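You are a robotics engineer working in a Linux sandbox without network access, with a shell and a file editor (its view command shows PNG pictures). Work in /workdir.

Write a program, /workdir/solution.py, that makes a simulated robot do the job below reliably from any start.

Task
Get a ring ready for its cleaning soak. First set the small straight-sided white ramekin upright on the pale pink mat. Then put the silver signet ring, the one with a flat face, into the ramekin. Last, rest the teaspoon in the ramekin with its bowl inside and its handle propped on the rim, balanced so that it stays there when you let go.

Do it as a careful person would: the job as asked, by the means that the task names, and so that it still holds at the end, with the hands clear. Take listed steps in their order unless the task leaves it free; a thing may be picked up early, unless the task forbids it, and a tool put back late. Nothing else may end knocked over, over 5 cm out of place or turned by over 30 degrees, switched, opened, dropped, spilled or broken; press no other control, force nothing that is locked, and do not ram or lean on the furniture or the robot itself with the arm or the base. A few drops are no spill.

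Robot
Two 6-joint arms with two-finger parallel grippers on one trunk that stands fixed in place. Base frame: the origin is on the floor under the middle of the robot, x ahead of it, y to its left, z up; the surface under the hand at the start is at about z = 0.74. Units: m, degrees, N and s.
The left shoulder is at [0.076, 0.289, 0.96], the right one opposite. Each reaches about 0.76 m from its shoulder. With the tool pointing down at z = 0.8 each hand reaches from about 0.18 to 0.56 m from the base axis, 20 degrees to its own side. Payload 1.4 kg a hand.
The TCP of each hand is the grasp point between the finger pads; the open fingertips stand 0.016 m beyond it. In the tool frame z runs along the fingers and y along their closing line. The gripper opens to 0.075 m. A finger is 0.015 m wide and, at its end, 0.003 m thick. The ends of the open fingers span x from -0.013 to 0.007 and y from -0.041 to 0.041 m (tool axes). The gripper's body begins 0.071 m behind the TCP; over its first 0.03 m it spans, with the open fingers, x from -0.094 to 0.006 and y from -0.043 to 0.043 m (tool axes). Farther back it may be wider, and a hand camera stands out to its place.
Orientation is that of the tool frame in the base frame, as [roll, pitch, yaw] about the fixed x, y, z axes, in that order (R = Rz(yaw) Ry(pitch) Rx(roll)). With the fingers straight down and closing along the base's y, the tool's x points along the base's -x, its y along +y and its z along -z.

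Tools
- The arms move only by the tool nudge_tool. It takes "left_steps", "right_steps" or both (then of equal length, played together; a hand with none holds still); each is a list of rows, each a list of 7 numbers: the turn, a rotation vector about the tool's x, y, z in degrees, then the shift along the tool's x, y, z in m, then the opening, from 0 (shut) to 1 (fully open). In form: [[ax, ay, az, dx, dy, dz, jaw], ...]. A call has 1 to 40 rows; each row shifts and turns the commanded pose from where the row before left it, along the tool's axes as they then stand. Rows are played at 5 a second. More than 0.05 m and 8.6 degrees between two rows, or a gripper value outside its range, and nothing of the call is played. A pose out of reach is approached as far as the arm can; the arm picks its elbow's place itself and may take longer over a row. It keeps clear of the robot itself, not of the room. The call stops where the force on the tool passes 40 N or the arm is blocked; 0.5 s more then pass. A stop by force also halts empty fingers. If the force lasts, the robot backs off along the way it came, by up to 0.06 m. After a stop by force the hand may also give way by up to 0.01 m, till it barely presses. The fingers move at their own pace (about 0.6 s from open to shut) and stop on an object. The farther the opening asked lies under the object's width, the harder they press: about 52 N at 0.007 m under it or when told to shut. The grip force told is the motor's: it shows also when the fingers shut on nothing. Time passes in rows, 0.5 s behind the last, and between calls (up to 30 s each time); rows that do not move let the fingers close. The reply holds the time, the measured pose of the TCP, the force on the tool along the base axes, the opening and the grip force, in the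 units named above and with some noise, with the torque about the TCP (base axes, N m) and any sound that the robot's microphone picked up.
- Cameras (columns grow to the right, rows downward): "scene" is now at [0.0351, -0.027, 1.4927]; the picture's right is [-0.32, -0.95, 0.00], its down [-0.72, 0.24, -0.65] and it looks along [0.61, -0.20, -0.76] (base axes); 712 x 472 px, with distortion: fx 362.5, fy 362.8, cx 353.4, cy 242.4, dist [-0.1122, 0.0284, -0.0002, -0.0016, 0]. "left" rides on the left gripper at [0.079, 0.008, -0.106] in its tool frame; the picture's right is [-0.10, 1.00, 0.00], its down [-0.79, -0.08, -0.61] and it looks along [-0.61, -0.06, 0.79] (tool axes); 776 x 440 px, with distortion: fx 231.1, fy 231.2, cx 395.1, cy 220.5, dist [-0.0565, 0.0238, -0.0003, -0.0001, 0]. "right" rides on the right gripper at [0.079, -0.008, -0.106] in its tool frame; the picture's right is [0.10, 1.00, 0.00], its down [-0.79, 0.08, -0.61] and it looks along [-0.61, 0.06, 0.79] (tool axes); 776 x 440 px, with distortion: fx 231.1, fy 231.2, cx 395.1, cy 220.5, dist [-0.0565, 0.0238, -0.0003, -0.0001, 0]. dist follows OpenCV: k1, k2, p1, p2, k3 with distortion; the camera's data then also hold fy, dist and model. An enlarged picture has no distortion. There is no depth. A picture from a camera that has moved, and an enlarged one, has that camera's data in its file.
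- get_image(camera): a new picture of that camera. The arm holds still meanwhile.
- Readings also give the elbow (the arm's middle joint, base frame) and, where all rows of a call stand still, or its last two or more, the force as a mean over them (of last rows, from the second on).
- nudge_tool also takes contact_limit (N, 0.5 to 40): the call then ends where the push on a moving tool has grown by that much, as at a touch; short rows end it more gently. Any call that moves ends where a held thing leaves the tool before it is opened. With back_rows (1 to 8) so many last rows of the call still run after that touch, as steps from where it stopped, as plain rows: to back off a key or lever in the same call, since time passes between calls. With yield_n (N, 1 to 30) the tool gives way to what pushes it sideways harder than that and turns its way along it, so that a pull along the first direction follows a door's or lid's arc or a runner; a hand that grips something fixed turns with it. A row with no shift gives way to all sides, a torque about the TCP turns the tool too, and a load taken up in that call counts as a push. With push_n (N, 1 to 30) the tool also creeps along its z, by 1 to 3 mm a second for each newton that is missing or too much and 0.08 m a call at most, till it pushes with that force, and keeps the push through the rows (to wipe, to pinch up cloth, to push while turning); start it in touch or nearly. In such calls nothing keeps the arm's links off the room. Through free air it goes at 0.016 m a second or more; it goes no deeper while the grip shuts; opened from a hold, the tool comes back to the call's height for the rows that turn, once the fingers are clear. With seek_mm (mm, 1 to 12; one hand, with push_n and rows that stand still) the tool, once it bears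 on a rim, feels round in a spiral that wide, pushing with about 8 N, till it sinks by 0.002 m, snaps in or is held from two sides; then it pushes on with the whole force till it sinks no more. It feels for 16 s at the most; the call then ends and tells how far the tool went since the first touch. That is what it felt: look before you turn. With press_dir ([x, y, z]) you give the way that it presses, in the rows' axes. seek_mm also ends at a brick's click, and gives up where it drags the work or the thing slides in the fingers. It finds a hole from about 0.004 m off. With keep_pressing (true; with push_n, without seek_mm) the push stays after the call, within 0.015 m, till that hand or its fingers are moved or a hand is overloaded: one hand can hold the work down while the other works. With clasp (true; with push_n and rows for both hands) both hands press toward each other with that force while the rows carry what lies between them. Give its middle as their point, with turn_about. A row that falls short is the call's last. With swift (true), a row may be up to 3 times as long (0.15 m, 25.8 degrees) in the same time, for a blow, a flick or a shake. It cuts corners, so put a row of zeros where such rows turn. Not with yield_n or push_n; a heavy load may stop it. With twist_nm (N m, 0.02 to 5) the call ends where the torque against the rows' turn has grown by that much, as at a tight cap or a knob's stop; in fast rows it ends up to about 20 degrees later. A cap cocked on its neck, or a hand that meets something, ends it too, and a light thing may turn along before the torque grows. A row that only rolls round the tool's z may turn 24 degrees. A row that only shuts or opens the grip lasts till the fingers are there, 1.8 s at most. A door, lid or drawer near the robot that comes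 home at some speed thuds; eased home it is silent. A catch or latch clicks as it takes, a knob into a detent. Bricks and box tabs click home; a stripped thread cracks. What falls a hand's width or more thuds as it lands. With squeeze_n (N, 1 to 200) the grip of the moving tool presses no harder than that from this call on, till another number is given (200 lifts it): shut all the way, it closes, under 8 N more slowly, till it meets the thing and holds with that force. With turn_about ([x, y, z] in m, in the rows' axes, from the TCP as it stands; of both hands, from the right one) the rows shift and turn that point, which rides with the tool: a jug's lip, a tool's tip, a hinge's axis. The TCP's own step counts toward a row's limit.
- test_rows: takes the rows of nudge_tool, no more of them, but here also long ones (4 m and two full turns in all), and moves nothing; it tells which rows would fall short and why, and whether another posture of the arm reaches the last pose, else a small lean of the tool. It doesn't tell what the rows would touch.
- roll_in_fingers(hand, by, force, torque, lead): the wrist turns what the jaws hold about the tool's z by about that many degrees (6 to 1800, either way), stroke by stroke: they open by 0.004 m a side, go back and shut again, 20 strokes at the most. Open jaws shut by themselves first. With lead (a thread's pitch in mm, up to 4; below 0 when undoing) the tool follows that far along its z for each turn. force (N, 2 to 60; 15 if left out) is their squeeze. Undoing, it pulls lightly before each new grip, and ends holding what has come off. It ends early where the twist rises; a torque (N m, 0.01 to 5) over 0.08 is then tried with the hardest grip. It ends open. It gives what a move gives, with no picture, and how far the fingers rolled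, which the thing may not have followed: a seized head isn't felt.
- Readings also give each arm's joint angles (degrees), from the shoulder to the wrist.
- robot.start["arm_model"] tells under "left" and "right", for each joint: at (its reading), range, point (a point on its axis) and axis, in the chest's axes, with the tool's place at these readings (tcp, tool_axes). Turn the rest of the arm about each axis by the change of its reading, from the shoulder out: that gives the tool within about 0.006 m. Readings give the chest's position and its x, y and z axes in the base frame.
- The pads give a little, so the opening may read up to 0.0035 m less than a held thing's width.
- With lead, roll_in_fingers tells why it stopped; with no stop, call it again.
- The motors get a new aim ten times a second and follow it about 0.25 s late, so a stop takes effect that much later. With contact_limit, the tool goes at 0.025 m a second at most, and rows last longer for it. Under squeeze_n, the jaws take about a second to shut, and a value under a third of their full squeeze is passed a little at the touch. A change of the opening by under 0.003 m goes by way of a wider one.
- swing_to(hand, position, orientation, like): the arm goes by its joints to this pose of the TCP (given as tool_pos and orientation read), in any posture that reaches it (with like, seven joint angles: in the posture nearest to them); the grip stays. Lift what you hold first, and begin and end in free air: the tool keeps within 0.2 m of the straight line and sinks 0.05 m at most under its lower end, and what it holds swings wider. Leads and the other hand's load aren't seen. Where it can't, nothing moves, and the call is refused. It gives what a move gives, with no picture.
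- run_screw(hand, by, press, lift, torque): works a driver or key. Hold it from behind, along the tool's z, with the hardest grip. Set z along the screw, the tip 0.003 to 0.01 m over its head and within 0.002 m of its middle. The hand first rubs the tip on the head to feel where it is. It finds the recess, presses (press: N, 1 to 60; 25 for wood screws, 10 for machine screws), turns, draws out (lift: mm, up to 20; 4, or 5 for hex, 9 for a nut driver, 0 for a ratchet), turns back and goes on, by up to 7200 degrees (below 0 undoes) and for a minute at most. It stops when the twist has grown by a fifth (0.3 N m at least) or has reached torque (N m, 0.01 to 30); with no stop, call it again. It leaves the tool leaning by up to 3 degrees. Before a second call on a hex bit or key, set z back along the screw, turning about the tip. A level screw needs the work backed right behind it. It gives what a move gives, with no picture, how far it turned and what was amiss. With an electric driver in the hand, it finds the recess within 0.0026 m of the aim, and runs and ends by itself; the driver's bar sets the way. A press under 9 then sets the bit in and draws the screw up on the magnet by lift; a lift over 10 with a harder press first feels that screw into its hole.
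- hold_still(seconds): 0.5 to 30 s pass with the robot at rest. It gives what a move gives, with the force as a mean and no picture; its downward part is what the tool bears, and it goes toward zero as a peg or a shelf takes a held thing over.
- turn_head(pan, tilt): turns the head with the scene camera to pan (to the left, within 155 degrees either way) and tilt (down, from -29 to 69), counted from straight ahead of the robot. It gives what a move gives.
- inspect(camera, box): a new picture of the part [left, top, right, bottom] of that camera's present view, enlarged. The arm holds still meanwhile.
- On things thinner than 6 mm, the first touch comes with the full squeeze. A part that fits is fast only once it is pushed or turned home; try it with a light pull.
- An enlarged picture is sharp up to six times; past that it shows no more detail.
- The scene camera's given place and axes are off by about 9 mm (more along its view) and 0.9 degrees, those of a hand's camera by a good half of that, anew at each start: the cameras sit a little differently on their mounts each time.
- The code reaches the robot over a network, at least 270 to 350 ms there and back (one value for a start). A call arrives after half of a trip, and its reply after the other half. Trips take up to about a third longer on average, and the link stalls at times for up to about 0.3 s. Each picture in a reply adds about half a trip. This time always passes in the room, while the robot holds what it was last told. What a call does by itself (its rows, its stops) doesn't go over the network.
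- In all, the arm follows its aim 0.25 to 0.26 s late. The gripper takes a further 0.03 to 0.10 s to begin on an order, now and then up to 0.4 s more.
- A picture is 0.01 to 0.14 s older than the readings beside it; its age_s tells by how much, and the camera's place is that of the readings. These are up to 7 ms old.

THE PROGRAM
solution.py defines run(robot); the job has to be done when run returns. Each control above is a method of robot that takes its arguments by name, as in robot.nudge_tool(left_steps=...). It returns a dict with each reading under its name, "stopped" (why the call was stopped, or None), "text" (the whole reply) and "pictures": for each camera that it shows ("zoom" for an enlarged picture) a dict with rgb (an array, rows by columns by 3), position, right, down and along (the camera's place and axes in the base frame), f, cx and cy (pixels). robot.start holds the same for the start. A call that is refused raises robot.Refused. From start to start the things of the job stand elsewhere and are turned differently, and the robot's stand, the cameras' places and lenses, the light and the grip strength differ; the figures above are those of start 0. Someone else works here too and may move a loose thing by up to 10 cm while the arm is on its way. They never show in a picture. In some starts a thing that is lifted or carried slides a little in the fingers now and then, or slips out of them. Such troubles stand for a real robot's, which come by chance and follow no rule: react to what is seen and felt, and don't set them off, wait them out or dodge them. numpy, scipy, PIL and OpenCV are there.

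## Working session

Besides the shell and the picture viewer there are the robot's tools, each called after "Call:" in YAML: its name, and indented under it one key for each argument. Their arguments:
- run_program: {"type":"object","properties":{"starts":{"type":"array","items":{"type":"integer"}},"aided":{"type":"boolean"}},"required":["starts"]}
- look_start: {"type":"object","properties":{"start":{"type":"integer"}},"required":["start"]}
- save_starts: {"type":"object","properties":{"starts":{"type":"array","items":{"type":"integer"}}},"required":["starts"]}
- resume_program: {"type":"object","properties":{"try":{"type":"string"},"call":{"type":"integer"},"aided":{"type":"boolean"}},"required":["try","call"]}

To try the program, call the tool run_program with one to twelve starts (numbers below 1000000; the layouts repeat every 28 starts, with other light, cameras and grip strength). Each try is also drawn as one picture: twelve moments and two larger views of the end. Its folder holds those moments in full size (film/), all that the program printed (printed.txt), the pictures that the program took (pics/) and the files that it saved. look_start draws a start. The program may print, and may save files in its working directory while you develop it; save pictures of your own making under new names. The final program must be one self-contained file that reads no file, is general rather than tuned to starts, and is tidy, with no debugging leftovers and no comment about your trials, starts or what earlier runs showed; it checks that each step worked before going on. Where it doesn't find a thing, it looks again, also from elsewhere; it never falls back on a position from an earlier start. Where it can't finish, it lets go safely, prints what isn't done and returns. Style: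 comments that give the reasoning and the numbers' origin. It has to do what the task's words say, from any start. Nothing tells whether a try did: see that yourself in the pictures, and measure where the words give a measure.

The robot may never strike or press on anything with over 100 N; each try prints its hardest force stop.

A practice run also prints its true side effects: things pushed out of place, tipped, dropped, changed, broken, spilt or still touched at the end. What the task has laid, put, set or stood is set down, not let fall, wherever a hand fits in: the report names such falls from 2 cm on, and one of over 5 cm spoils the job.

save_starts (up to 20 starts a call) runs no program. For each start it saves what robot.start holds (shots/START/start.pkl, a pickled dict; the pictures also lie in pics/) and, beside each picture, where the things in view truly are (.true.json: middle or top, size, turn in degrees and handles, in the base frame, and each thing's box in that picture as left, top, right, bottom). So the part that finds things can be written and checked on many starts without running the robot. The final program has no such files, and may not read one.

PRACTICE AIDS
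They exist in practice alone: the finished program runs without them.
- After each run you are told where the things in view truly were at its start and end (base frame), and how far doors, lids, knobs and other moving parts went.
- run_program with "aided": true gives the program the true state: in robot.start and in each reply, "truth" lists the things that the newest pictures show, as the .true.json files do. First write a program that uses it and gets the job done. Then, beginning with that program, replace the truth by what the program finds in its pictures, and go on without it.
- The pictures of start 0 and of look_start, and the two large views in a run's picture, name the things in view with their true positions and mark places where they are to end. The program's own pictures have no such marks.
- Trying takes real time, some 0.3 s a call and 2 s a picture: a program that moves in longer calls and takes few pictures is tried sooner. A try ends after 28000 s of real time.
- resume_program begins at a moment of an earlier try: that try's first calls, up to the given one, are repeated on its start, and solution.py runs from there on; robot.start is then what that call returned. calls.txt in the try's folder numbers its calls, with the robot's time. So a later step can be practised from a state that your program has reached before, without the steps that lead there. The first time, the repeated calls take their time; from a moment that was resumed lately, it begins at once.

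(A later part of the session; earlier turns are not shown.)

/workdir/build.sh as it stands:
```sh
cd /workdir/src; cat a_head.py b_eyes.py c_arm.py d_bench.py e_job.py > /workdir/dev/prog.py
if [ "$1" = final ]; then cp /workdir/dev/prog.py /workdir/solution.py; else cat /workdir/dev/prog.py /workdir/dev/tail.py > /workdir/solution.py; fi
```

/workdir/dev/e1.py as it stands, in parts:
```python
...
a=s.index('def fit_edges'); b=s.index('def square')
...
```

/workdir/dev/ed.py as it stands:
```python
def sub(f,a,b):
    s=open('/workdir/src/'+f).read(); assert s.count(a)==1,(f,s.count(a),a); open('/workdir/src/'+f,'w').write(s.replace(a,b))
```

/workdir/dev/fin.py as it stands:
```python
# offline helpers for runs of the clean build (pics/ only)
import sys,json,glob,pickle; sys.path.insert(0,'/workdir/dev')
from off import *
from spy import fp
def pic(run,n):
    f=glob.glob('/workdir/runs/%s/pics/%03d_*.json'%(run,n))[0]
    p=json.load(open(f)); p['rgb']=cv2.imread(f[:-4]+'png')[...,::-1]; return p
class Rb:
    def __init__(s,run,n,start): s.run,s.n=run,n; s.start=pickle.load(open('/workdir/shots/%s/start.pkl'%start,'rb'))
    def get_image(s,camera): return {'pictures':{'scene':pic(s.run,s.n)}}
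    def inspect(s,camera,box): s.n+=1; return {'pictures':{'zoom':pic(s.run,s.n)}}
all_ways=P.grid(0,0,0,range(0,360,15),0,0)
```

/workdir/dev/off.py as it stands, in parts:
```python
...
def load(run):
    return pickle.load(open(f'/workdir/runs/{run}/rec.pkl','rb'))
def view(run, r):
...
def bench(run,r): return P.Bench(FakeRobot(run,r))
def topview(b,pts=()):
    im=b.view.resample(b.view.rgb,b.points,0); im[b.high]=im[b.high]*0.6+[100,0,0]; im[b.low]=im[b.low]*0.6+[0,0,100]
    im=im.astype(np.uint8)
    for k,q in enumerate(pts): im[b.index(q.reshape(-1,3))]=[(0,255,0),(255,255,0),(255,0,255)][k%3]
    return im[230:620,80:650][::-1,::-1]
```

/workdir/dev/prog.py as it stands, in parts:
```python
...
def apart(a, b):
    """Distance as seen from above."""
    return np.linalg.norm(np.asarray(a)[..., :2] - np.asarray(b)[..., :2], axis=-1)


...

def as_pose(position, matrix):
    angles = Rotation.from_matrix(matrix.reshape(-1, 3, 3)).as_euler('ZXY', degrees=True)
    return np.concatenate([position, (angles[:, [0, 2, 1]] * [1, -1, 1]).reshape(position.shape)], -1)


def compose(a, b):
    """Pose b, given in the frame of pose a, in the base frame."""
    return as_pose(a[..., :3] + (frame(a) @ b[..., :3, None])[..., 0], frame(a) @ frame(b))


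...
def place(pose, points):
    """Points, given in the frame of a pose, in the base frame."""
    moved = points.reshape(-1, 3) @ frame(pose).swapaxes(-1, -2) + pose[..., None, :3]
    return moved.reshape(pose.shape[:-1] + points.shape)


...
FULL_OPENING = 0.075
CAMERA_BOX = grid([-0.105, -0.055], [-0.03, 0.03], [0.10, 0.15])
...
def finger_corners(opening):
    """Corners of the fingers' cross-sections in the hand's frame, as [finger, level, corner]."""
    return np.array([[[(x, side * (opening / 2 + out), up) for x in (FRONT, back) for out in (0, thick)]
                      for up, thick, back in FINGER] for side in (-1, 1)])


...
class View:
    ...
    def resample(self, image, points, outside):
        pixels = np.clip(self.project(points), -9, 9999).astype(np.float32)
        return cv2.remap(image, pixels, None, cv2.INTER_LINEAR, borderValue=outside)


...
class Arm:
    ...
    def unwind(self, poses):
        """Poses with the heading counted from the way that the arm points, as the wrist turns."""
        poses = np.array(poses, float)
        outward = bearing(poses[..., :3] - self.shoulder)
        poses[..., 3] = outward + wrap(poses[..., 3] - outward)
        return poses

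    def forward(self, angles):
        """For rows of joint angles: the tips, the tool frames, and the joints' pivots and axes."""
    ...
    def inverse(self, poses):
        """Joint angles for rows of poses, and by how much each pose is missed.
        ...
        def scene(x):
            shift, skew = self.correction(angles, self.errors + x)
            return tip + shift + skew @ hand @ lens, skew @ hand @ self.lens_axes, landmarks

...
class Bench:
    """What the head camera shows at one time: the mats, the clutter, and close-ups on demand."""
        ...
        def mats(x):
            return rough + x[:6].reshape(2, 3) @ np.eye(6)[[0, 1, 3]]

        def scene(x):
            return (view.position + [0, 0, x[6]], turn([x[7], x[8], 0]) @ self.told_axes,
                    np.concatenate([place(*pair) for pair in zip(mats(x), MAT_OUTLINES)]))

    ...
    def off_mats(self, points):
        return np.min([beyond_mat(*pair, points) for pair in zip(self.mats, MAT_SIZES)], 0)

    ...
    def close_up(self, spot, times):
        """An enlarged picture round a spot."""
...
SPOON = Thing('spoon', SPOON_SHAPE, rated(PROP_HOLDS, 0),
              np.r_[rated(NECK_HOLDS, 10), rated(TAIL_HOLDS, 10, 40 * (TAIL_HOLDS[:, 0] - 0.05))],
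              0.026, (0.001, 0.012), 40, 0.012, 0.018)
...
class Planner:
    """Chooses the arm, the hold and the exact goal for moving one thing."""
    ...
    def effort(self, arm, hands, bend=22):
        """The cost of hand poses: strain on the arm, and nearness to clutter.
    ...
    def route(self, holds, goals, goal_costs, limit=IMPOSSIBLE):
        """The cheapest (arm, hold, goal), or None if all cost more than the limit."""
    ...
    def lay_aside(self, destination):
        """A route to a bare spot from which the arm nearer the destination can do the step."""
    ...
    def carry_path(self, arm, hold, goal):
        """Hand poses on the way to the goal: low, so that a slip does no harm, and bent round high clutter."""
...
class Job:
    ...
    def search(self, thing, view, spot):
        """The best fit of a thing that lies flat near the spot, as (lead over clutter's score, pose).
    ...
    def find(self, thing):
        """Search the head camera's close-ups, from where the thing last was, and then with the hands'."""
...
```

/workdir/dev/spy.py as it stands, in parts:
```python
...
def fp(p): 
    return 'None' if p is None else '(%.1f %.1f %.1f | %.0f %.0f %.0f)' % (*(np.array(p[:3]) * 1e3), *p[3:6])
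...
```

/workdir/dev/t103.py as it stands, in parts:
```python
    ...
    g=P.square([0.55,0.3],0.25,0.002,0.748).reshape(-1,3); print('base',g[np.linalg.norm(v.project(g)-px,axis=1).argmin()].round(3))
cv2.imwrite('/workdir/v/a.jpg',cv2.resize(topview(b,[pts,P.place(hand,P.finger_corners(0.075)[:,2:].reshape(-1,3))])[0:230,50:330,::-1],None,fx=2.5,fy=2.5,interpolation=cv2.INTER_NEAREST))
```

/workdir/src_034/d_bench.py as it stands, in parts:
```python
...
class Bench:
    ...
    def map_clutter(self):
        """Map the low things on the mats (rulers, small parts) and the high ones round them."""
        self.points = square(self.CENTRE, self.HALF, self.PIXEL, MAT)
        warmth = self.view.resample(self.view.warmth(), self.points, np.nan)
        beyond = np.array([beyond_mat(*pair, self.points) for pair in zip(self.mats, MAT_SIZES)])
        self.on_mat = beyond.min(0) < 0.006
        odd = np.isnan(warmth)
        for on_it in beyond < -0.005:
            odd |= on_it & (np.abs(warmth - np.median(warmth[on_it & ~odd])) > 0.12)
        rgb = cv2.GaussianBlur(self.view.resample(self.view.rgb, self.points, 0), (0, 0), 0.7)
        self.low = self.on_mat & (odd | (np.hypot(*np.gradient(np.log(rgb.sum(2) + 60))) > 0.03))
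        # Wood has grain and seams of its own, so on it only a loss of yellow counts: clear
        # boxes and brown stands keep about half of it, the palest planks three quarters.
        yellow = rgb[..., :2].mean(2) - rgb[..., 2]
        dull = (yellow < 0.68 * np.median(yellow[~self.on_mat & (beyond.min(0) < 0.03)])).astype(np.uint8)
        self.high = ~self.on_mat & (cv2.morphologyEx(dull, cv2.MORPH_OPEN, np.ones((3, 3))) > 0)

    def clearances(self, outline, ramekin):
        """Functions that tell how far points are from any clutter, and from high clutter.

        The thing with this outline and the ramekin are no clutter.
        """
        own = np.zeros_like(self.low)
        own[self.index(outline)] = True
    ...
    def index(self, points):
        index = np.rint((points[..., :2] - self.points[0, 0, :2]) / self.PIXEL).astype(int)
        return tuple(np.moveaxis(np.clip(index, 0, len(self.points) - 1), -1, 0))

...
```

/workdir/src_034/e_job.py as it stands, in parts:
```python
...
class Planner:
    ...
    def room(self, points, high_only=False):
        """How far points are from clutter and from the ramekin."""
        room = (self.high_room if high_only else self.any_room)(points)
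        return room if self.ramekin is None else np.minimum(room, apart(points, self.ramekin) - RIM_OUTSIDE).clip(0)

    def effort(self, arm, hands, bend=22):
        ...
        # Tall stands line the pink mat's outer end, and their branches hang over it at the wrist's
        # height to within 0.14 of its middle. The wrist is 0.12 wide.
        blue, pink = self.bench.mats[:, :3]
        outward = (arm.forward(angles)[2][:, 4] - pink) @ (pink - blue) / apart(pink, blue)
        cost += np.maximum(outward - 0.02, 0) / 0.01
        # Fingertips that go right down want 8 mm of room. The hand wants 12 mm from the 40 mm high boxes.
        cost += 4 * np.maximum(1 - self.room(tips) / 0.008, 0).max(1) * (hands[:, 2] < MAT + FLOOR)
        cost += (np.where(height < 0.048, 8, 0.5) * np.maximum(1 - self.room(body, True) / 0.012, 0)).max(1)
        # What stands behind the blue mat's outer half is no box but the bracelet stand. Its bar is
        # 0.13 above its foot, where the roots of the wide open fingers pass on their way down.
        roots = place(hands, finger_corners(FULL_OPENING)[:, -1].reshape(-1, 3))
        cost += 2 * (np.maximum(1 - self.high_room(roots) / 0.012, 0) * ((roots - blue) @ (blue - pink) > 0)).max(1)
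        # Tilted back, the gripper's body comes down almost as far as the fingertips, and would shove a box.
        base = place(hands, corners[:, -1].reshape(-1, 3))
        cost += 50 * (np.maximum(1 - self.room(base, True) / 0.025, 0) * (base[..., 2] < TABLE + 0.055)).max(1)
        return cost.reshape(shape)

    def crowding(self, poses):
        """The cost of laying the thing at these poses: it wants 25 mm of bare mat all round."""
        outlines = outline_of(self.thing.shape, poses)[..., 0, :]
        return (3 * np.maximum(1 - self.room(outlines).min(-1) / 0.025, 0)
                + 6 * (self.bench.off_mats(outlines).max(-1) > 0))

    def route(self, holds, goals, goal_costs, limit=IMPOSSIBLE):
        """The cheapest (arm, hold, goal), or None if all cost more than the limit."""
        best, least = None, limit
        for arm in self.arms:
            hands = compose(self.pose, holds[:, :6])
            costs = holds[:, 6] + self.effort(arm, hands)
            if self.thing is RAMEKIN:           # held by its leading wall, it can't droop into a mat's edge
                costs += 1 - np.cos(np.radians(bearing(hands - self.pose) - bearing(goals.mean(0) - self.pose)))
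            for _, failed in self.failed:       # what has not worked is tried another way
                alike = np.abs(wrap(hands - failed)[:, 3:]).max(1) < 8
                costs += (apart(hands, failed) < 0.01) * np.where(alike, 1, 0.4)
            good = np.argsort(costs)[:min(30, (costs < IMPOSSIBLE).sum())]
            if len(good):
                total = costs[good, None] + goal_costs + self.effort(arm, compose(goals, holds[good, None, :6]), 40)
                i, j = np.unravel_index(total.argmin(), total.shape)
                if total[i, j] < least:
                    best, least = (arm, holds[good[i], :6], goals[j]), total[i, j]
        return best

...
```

View /workdir/v/b.jpg

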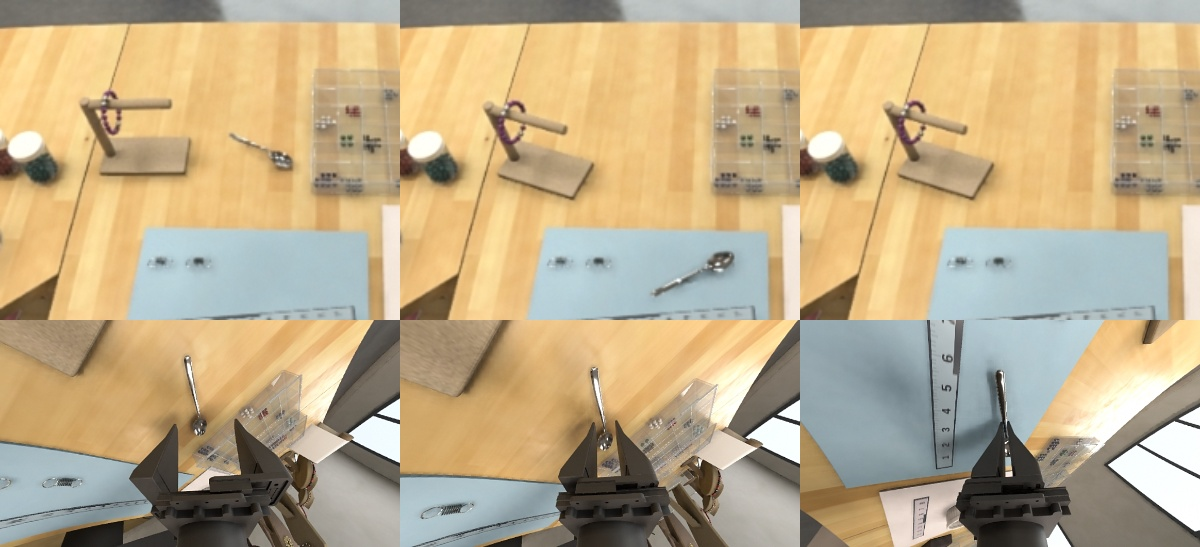

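```bash
cd /workdir && cat > dev/t310.py <<'E'
from fin import *
run='035_start310'; rb=Rb(run,63,310%28); job=P.Job(rb); job.bench=b=P.Bench(rb)
job.last_seen['ramekin']=np.r_[0.39,-0.22,P.MAT,0,0,0]
ram=job.find(P.RAMEKIN); rb.n=67; sp=job.search(P.SPOON,b.close_up(np.r_[0.64,0.1,P.MAT],3),np.r_[0.64,0.1,P.MAT])[1]; print(fp(ram),fp(sp),fp(b.mats[0]))
pl=P.Planner(job,P.SPOON,sp,ram); goals=P.compose(ram+all_ways,P.PROPPED)
r=pl.route(P.SPOON.holds,goals,0,P.RISKY); k='D' if r else 'A'; r=r or pl.lay_aside(goals[0]); print(k,r[0].side,fp(r[1]),fp(r[2]))
hand=P.compose(sp,r[1]); print(fp(hand),pl.effort(r[0],hand[None]))
for n in (73,77,85): print(n,'camera',np.round(pic(run,n)['position'],3))
class A:
    pose=r[0].unwind(hand)
    def __getattr__(s,k): return getattr(r[0],k)
path=pl.carry_path(A(),r[1],r[2])
pts=P.place(path,P.CAMERA_BOX); wr=r[0].forward(r[0].inverse(path)[0])[2]
for h,p,w in list(zip(path,pts,wr))[:9:2]: print(fp(h),'cam ymax',p[p[:,1].argmax()].round(3),'wrist',w[4].round(3),w[5].round(3))
print(r[0].lens)
cv2.imwrite('/workdir/v/a.jpg',cv2.resize(topview(b,[pts.reshape(-1,3),P.place(path,P.finger_corners(0.075)[:,-1].reshape(-1,3)).reshape(-1,3)])[0:200,50:330,::-1],None,fx=2.5,fy=2.5,interpolation=cv2.INTER_NEAREST))
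E
python3 dev/t310.py; python3 - <<'E'
import json,glob
for s in (2,19,0):
  for f in glob.glob('/workdir/shots/%d/pics/*scene.true.json'%s):
    t=json.load(open(f)); t=t if isinstance(t,list) else t.get('things',t)
    for x in t:
        if 'bracelet' in x['name']: print(s,{k:v for k,v in x.items() if k!='box'})
E
```

```text
(392.4 -234.1 744.0 | 0 0 0) (623.8 72.5 740.0 | 57 0 0) (363.5 112.4 744.0 | 89 0 0)
A left (50.0 0.0 2.5 | 180 5 24) (427.4 5.9 744.0 | 120 0 0)
(651.0 114.4 742.5 | -123 5 24) [1.5754]
73 camera [0.662 0.236 0.891]
77 camera [0.665 0.233 0.858]
85 camera [0.312 0.124 0.862]
(651.0 114.4 760.5 | -123 5 24) cam ymax [0.644 0.259 0.876] wrist [0.607 0.12  0.945] [0.582 0.121 0.898]
(604.6 106.3 761.0 | -115 5 24) cam ymax [0.578 0.249 0.877] wrist [0.558 0.098 0.946] [0.536 0.103 0.898]
(560.6 98.1 761.5 | -107 5 24) cam ymax [0.515 0.236 0.877] wrist [0.512 0.077 0.947] [0.493 0.086 0.899]
(520.8 90.0 762.0 | -99 5 24) cam ymax [0.457 0.22  0.878] wrist [0.473 0.055 0.948] [0.455 0.068 0.899]
(486.7 81.8 762.5 | -92 5 24) cam ymax [0.405 0.202 0.878] wrist [0.44  0.034 0.947] [0.425 0.051 0.9  ]
[-0.0787  0.0074  0.1215]
19 {'name': 'purple bracelet', 'centre': [0.58, 0.345, 0.852], 'size': [0.009, 0.076, 0.074], 'yaw': 90.0, 'tilt': 0, 'foot_top_z': [0.815, 0.889]}
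19 {'name': 'bracelet arm', 'centre': [0.58, 0.32, 0.81], 'size': [0.15, 0.08, 0.14], 'yaw': 90.0, 'tilt': 0, 'foot_top_z': [0.74, 0.88]}
0 {'name': 'purple bracelet', 'centre': [0.68, 0.295, 0.852], 'size': [0.009, 0.076, 0.074], 'yaw': 90.0, 'tilt': 0, 'foot_top_z': [0.815, 0.889]}
0 {'name': 'bracelet arm', 'centre': [0.68, 0.27, 0.81], 'size': [0.15, 0.08, 0.14], 'yaw': 90.0, 'tilt': 0, 'foot_top_z': [0.74, 0.88]}
```

View /workdir/v/a.jpg

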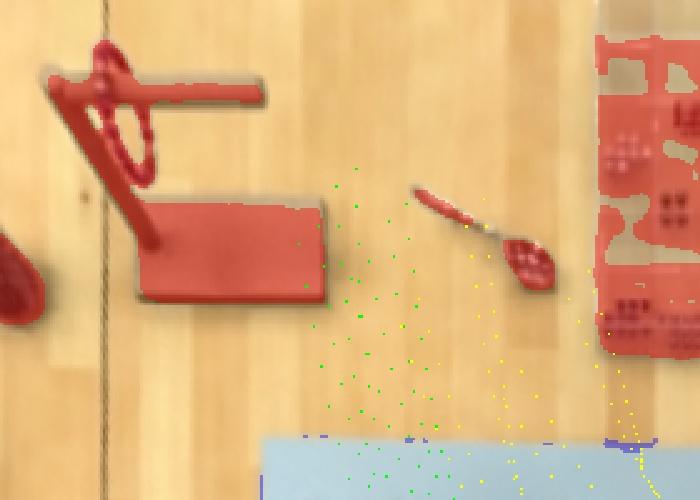

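```bash
cd /workdir && python3 - <<'E'
import sys; sys.path.insert(0,'dev')
from ed import sub
sub('e_job.py',"""        # What stands behind the blue mat's outer half is no box but the bracelet stand. Its bar is
        # 0.13 above its foot, where the roots of the wide open fingers pass on their way down.
        roots = place(hands, finger_corners(FULL_OPENING)[:, -1].reshape(-1, 3))
        cost += 2 * (np.maximum(1 - self.high_room(roots) / 0.012, 0) * ((roots - blue) @ (blue - pink) > 0)).max(1)
""","")
sub('e_job.py',"""    def crowding(self, poses):
""","""    def by_the_stand(self, hands, opening):
        \"\"\"The cost of hand poses near the bracelet stand, whose bar is 0.13 above its foot.

        That is the height of the camera and of the fingers' roots, so they want 25 mm of room.
        \"\"\"
        points = place(hands, np.r_[finger_corners(opening)[:, -1].reshape(-1, 3), CAMERA_BOX])
        return 10 * np.maximum(1 - self.bench.stand_room[self.bench.index(points)].min(-1) / 0.025, 0) ** 2

    def crowding(self, poses):
""")
sub('e_job.py',"""            costs = holds[:, 6] + self.effort(arm, hands)
""","""            costs = holds[:, 6] + self.effort(arm, hands) + self.by_the_stand(hands, FULL_OPENING)
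""")
sub('e_job.py',"""                total = costs[good, None] + goal_costs + self.effort(arm, compose(goals, holds[good, None, :6]), 40)
""","""                starts, ends = arm.unwind(hands[good, None]), arm.unwind(compose(goals, holds[good, None, :6]))
                way = np.linspace(starts, ends, 9)[1:5]     # the hand turns as it goes, and swings its camera round
                total = costs[good, None] + self.by_the_stand(way, 0.02).max(0) + self.effort(arm, ends, 40) + goal_costs
""")
sub('d_bench.py',"""np.ones((3, 3))) > 0)

""","""np.ones((3, 3))) > 0)
        # What is behind the blue mat's outer half, and wider than a spoon, is the foot of the bracelet stand.
        blue, pink = self.mats[:, :3]
        behind = ((self.points - blue) @ np.c_[blue - pink, np.cross(blue - pink, [0, 0, 1])]).min(-1) > 0
        foot = cv2.morphologyEx((self.high & behind).astype(np.uint8), cv2.MORPH_OPEN, np.ones((19, 19)))
        self.stand_room = distance_transform_edt(foot == 0) * self.PIXEL

""")
E
awk 'length > 120' src/*.py; bash build.sh final; python3 dev/t310.py | sed -n '2,3p;7,11p'; python3 dev/t103.py | sed -n 2,3p; cat > dev/feet.py <<'E'
from fin import *
ims=[]
for d in sys.argv[1:]:
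    run=d.split('/')[-1]; n=int(sorted(glob.glob(d+'/pics/*scene.png'))[-3].split('/')[-1][:3])
    b=P.Bench(Rb(run,n,9)); rgb=b.view.resample(b.view.rgb,b.points,0)[...,::-1].astype(np.uint8).copy()
    m=b.stand_room==0; rgb[m]=rgb[m]//2+np.array([0,0,127],np.uint8)
    c=b.index(b.mats[0][:3]); im=np.ascontiguousarray(np.pad(rgb,((200,200),(200,200),(0,0)))[c[0]+200:c[0]+420,c[1]+150:c[1]+400][::-1,::-1])
    im=cv2.resize(im,(150,132),interpolation=cv2.INTER_AREA); cv2.putText(im,run[9:],(3,128),0,0.4,(0,0,0),1); ims.append(im)
while len(ims)%10: ims.append(np.zeros_like(ims[0]))
cv2.imwrite('v/a.jpg',np.vstack([np.hstack(ims[i:i+10]) for i in range(0,len(ims),10)]))
E
python3 dev/feet.py runs/035_* runs/028_* runs/027_* runs/033_start1* runs/033_start2[03]*
```

```text
                total = costs[good, None] + self.by_the_stand(way, 0.02).max(0) + self.effort(arm, ends, 40) + goal_costs
A left (50.0 0.0 4.4 | 0 25 -24) (367.4 -134.1 744.0 | 0 0 0)
(651.0 114.4 744.4 | 57 25 -24) [1.0854]
(651.0 114.4 762.4 | 57 25 -24) cam ymax [0.555 0.067 0.812] wrist [0.601 0.114 0.95 ] [0.587 0.13  0.901]
(593.4 90.8 762.7 | 52 25 -24) cam ymax [0.493 0.053 0.812] wrist [0.544 0.096 0.95 ] [0.532 0.113 0.902]
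(538.9 67.1 763.1 | 46 25 -24) cam ymax [0.436 0.039 0.812] wrist [0.49  0.077 0.951] [0.479 0.095 0.902]
(490.4 43.4 763.5 | 41 25 -24) cam ymax [0.357 0.025 0.854] wrist [0.443 0.058 0.951] [0.434 0.076 0.903]
(450.3 19.7 763.9 | 35 25 -24) cam ymax [0.316 0.014 0.855] wrist [0.405 0.039 0.952] [0.397 0.058 0.903]
A left (50.0 0.0 2.5 | 0 25 0) (329.5 -113.8 744.0 | 0 0 0)
(587.3 163.0 742.5 | 52 25 0) [1.7944]
```

View /workdir/v/a.jpg

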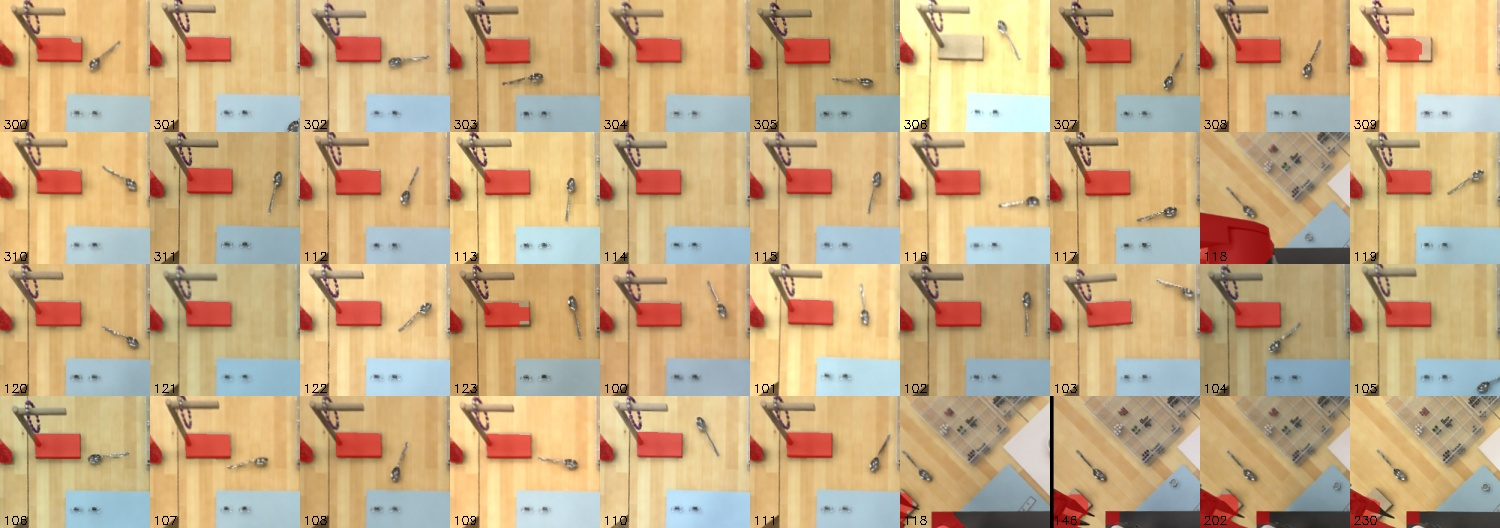

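```bash
cd /workdir && cat > dev/feet2.py <<'E'
from fin import *
rows=[]
for d in sys.argv[1:]:
    run=d.split('/')[-1]; n=int(sorted(glob.glob(d+'/pics/*scene.png'))[1].split('/')[-1][:3])
    if int(run[9:])%28==6: continue
    b=P.Bench(Rb(run,n,9)); rgb=cv2.GaussianBlur(b.view.resample(b.view.rgb,b.points,0),(0,0),0.7)
    blue,pink=b.mats[:,:3]; u=(blue-pink)/P.apart(blue,pink); uv=(b.points-blue)@np.c_[u,np.cross(u,[0,0,1])]
    if abs(P.apart(blue,pink)-0.367)>0.01: continue
    foot=(np.abs(uv-[0.18,0.29])<[0.055,0.02]).all(-1); wood=(np.abs(uv-[0.02,0.26])<[0.07,0.1]).all(-1)|(np.abs(uv-[0.15,0.18])<[0.1,0.04]).all(-1)
    off=b.off_mats(b.points); y=rgb[...,:2].mean(2)-rgb[...,2]; beh=(uv.min(-1)>0)&(off>0.006)&(off<0.2)
    r0=np.median(y[~b.on_mat&(off<0.03)]); r1=np.median(y[beh]); yo=cv2.dilate(y,np.ones((19,19)))
    s=rgb[...,0]; r2=np.median(s[beh])
    rows.append([int(run[9:]),np.percentile(y[foot],97)/r0,np.percentile(y[foot],97)/r1,np.percentile(yo[wood],2)/r1])
a=np.array(rows); print(len(a)); print(a[np.argsort(-a[:,1])[:6]].round(2)); print(a[:,1:].min(0).round(2),a[:,1:].max(0).round(2))
E
python3 dev/feet2.py runs/035_* runs/028_* runs/027_* runs/026_* runs/025_*;  python3 - <<'E'
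import cv2
im=cv2.imread('/workdir/runs/035_start306/pics/005_scene.png'); print(im[120:260:20,200:300:25,::-1].reshape(7,-1))
E
```

```text
50
[[ 61.     0.68   0.62   1.02]
 [300.     0.67   0.58   1.03]
 [309.     0.66   0.61   1.02]
 [123.     0.66   0.57   1.02]
 [310.     0.66   0.56   1.03]
 [307.     0.66   0.56   1.02]]
[0.48 0.42 1.01] [0.68 0.62 1.06]
[[255 255 195 255 255 196 255 255 187 255 255 203]
 [255 255 191 161 126 148 169 151 101 254 248 164]
 [254 254 173 145 122  85 239 219 176 197 177 130]
 [216 193 130 241 215 151 179 149  97 255 229 152]
 [255 248 161 255 255 201 255 255 186 253 252 165]
 [255 250 169 254 253 192 233 254 254 233 255 255]
 [254 244 160 253 249 167 231 255 255 221 254 255]]
```

```bash
cd /workdir && python3 - <<'E'
import sys; sys.path.insert(0,'dev')
from ed import sub
sub('d_bench.py',"""        # What is behind the blue mat's outer half, and wider than a spoon, is the foot of the bracelet stand.
        blue, pink = self.mats[:, :3]
        behind = ((self.points - blue) @ np.c_[blue - pink, np.cross(blue - pink, [0, 0, 1])]).min(-1) > 0
        foot = cv2.morphologyEx((self.high & behind).astype(np.uint8), cv2.MORPH_OPEN, np.ones((19, 19)))
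        self.stand_room = distance_transform_edt(foot == 0) * self.PIXEL
""","""        # A dull patch behind the blue mat's outer half is the foot of the bracelet stand. No spoon
        # and no pale plank is 38 mm wide, so here less loss will do, as in a glaring light.
        blue, pink = self.mats[:, :3]
        behind = ((self.points - blue) @ np.c_[blue - pink, np.cross(blue - pink, [0, 0, 1])]).min(-1) > 0
        behind &= ~self.on_mat & (beyond[0] < 0.3)
        dull = behind & (yellow < 0.85 * np.median(yellow[behind]))
        foot = cv2.morphologyEx(dull.astype(np.uint8), cv2.MORPH_OPEN, np.ones((19, 19)))
        self.stand_room = distance_transform_edt(foot == 0) * self.PIXEL
""")
sub('e_job.py',"""                total = costs[good, None] + self.by_the_stand(way, 0.02).max(0) + self.effort(arm, ends, 40) + goal_costs
""","""                total = costs[good, None] + self.by_the_stand(way, 0.02).max(0)
                total += self.effort(arm, ends, 40) + goal_costs
""")
E
awk 'length > 120' src/*.py; bash build.sh final; python3 dev/feet.py runs/035_* runs/028_start11[2-9] runs/028_start123 runs/026_start[56]* runs/033_start146 runs/033_start2[03]*; python3 dev/replan.py "spoon ring ramekin" runs/026_* runs/025_* > /tmp/new.txt 2>&1; paste -d'\n' <(cut -c1-66 /tmp/base.txt) <(cut -c1-66 /tmp/new.txt) | awk 'NR%2{a=$0;next} {split(a,x,"|"); split($0,y,"|"); split(x[2],p," "); split(y[2],q," "); if (x[1]!=y[1] || p[1]!=q[1]|| p[2]!=q[2]|| p[3]!=q[3]) print a " -> " substr($0,15)}' | tr -s ' '
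```

```text
start56 spoo A left 50 0 3 | 0 40 0 437 19 744 | 300 0 0 -> A left 50 0 4 | 0 40 6 437 19 744 | 300 0 0 
start61 spoo A left 50 0 3 | 180 10 30 441 -40 744 | 100 0 0 -> A left 50 0 3 | 180 5 30 441 -40 744 | 100 0 0 
start73 spoo A left 50 0 4 | 0 40 -12 405 89 744 | 300 0 0 -> A left 50 0 4 | 0 40 -6 405 89 744 | 300 0 0 
start76 spoo A left 50 0 2 | 0 20 0 352 -77 744 | 0 0 0 -> A left 50 0 2 | 0 10 18 372 82 744 | 320 0 0 
start77 spoo A left 50 0 3 | 0 15 18 433 44 744 | 300 0 0 -> A left 50 0 3 | 0 10 24 433 44 744 | 300 0 0 
start80 spoo A left 50 0 2 | 0 20 0 379 -87 744 | 0 0 0 -> A left 50 0 3 | 0 25 6 379 -87 744 | 0 0 0 
start82 spoo A left 50 0 4 | 180 35 -12 438 -1 744 | 120 0 0 -> A left 82 0 3 | 180 40 0 438 -1 744 | 120 0 0 
start25 spoo A left 50 0 2 | 0 10 -12 397 -77 744 | 0 0 0 -> A left 50 0 2 | 0 20 -6 397 -77 744 | 0 0 0 
start28 spoo A left 50 0 3 | 0 40 0 441 48 744 | 300 0 0 -> A left 50 0 4 | 0 40 6 441 48 744 | 300 0 0 
start30 spoo A left 50 0 3 | 0 10 -24 373 -122 744 | 0 0 0 -> A left 50 0 4 | 0 25 -18 373 -122 744 | 0 0 0 
start33 spoo A left 50 0 3 | 180 15 30 436 -53 744 | 100 0 0 -> A left 50 0 3 | 180 10 30 436 -53 744 | 100 0 0 
start35 spoo A left 50 0 3 | 180 35 6 400 -39 744 | 100 0 0 -> A left 50 0 3 | 180 20 24 400 -19 744 | 100 0 0 
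start45 spoo A left 50 0 4 | 0 40 -6 397 -6 744 | 300 0 0 -> A left 50 0 3 | 0 40 0 397 -6 744 | 300 0 0 
start51 spoo A left 50 0 1 | 180 10 6 440 -55 744 | 100 0 0 -> A left 50 0 3 | 180 10 24 440 -55 744 | 100 0 0 
start54 spoo A left 50 0 4 | 180 40 -6 443 -7 744 | 120 0 0 -> A left 82 0 3 | 180 40 0 443 -7 744 | 120 0 0 
```

View /workdir/v/a.jpg

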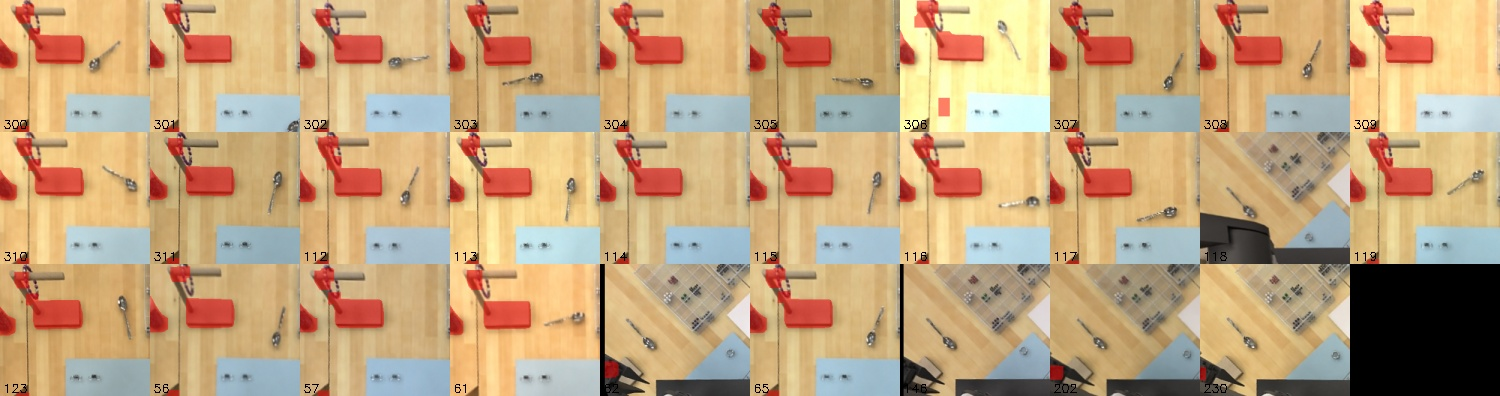

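```bash
cd /workdir && sed -i 's|np.median(yellow\[behind\]))|np.median(yellow[behind \& ~self.high]))|' src/d_bench.py && grep -n "0.85 \* np.median" src/d_bench.py && bash build.sh final && python3 dev/feet.py runs/035_start30[69] runs/028_start118 runs/026_start62 runs/033_* && python3 dev/replan.py "spoon ring ramekin" runs/026_start62 runs/025_start34 runs/033_start1* runs/033_start202 | tr -s ' '
```

```text
51:        dull = behind & (yellow < 0.85 * np.median(yellow[behind & ~self.high]))
start62 rame D right 33 -0 14 | 90 20 0 392 101 744 | 315 0 0 
start62 ring A left -1 5 2 | -75 -35 0 253 241 744 | 0 0 0 was left -1 5 2 | -75 -35 0 273 281 744 | 60 0 0
start62 spoo D left 64 0 -0 | 0 0 0 390 97 756 | 45 19 0 
start34 rame D right 33 -0 14 | 90 20 0 385 83 744 | 315 0 0 was right 33 -0 14 | 90 20 0 385 82 744 | 315 0 0
start34 ring A left -1 5 2 | -75 -35 0 247 242 744 | 0 0 0 was left -5 0 2 | -0 -35 0 267 262 744 | 300 0 0
start118 rame D right 33 -0 14 | 90 20 0 382 87 744 | 315 0 0 
start118 ring A left -1 5 2 | -75 -35 0 261 245 744 | 0 0 0 
start118 spoo D left 64 0 -0 | 0 0 0 382 90 756 | -105 19 0 was left 64 0 -0 | 0 0 0 384 90 756 | -120 19 0
start146 rame D right 33 -0 14 | 90 20 0 393 95 744 | 315 0 0 was right 33 -0 14 | 90 20 0 393 96 744 | 315 0 0
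start146 ring A left -1 5 2 | -75 -35 0 253 234 744 | 0 0 0 
start146 spoo D left 64 0 -0 | 0 0 0 390 91 756 | 45 19 0 was left 64 0 -0 | 0 0 0 389 91 756 | 45 19 0
start202 rame D right 33 -0 14 | 90 20 0 397 84 744 | 315 0 0 
start202 ring A left -1 5 2 | -75 -35 0 276 242 744 | 0 0 0 
start202 spoo D left 64 0 -0 | 0 0 0 393 78 756 | 45 19 0 was left 64 0 -0 | 0 0 0 392 79 756 | 30 19 0
```

View /workdir/v/a.jpg

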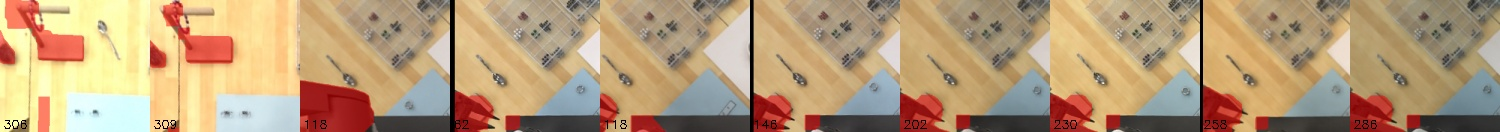

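```bash
cd /workdir && awk 'length > 120' solution.py | wc -l; cp -r src src_036; cp solution.py final_036.py
```

```text
0
```

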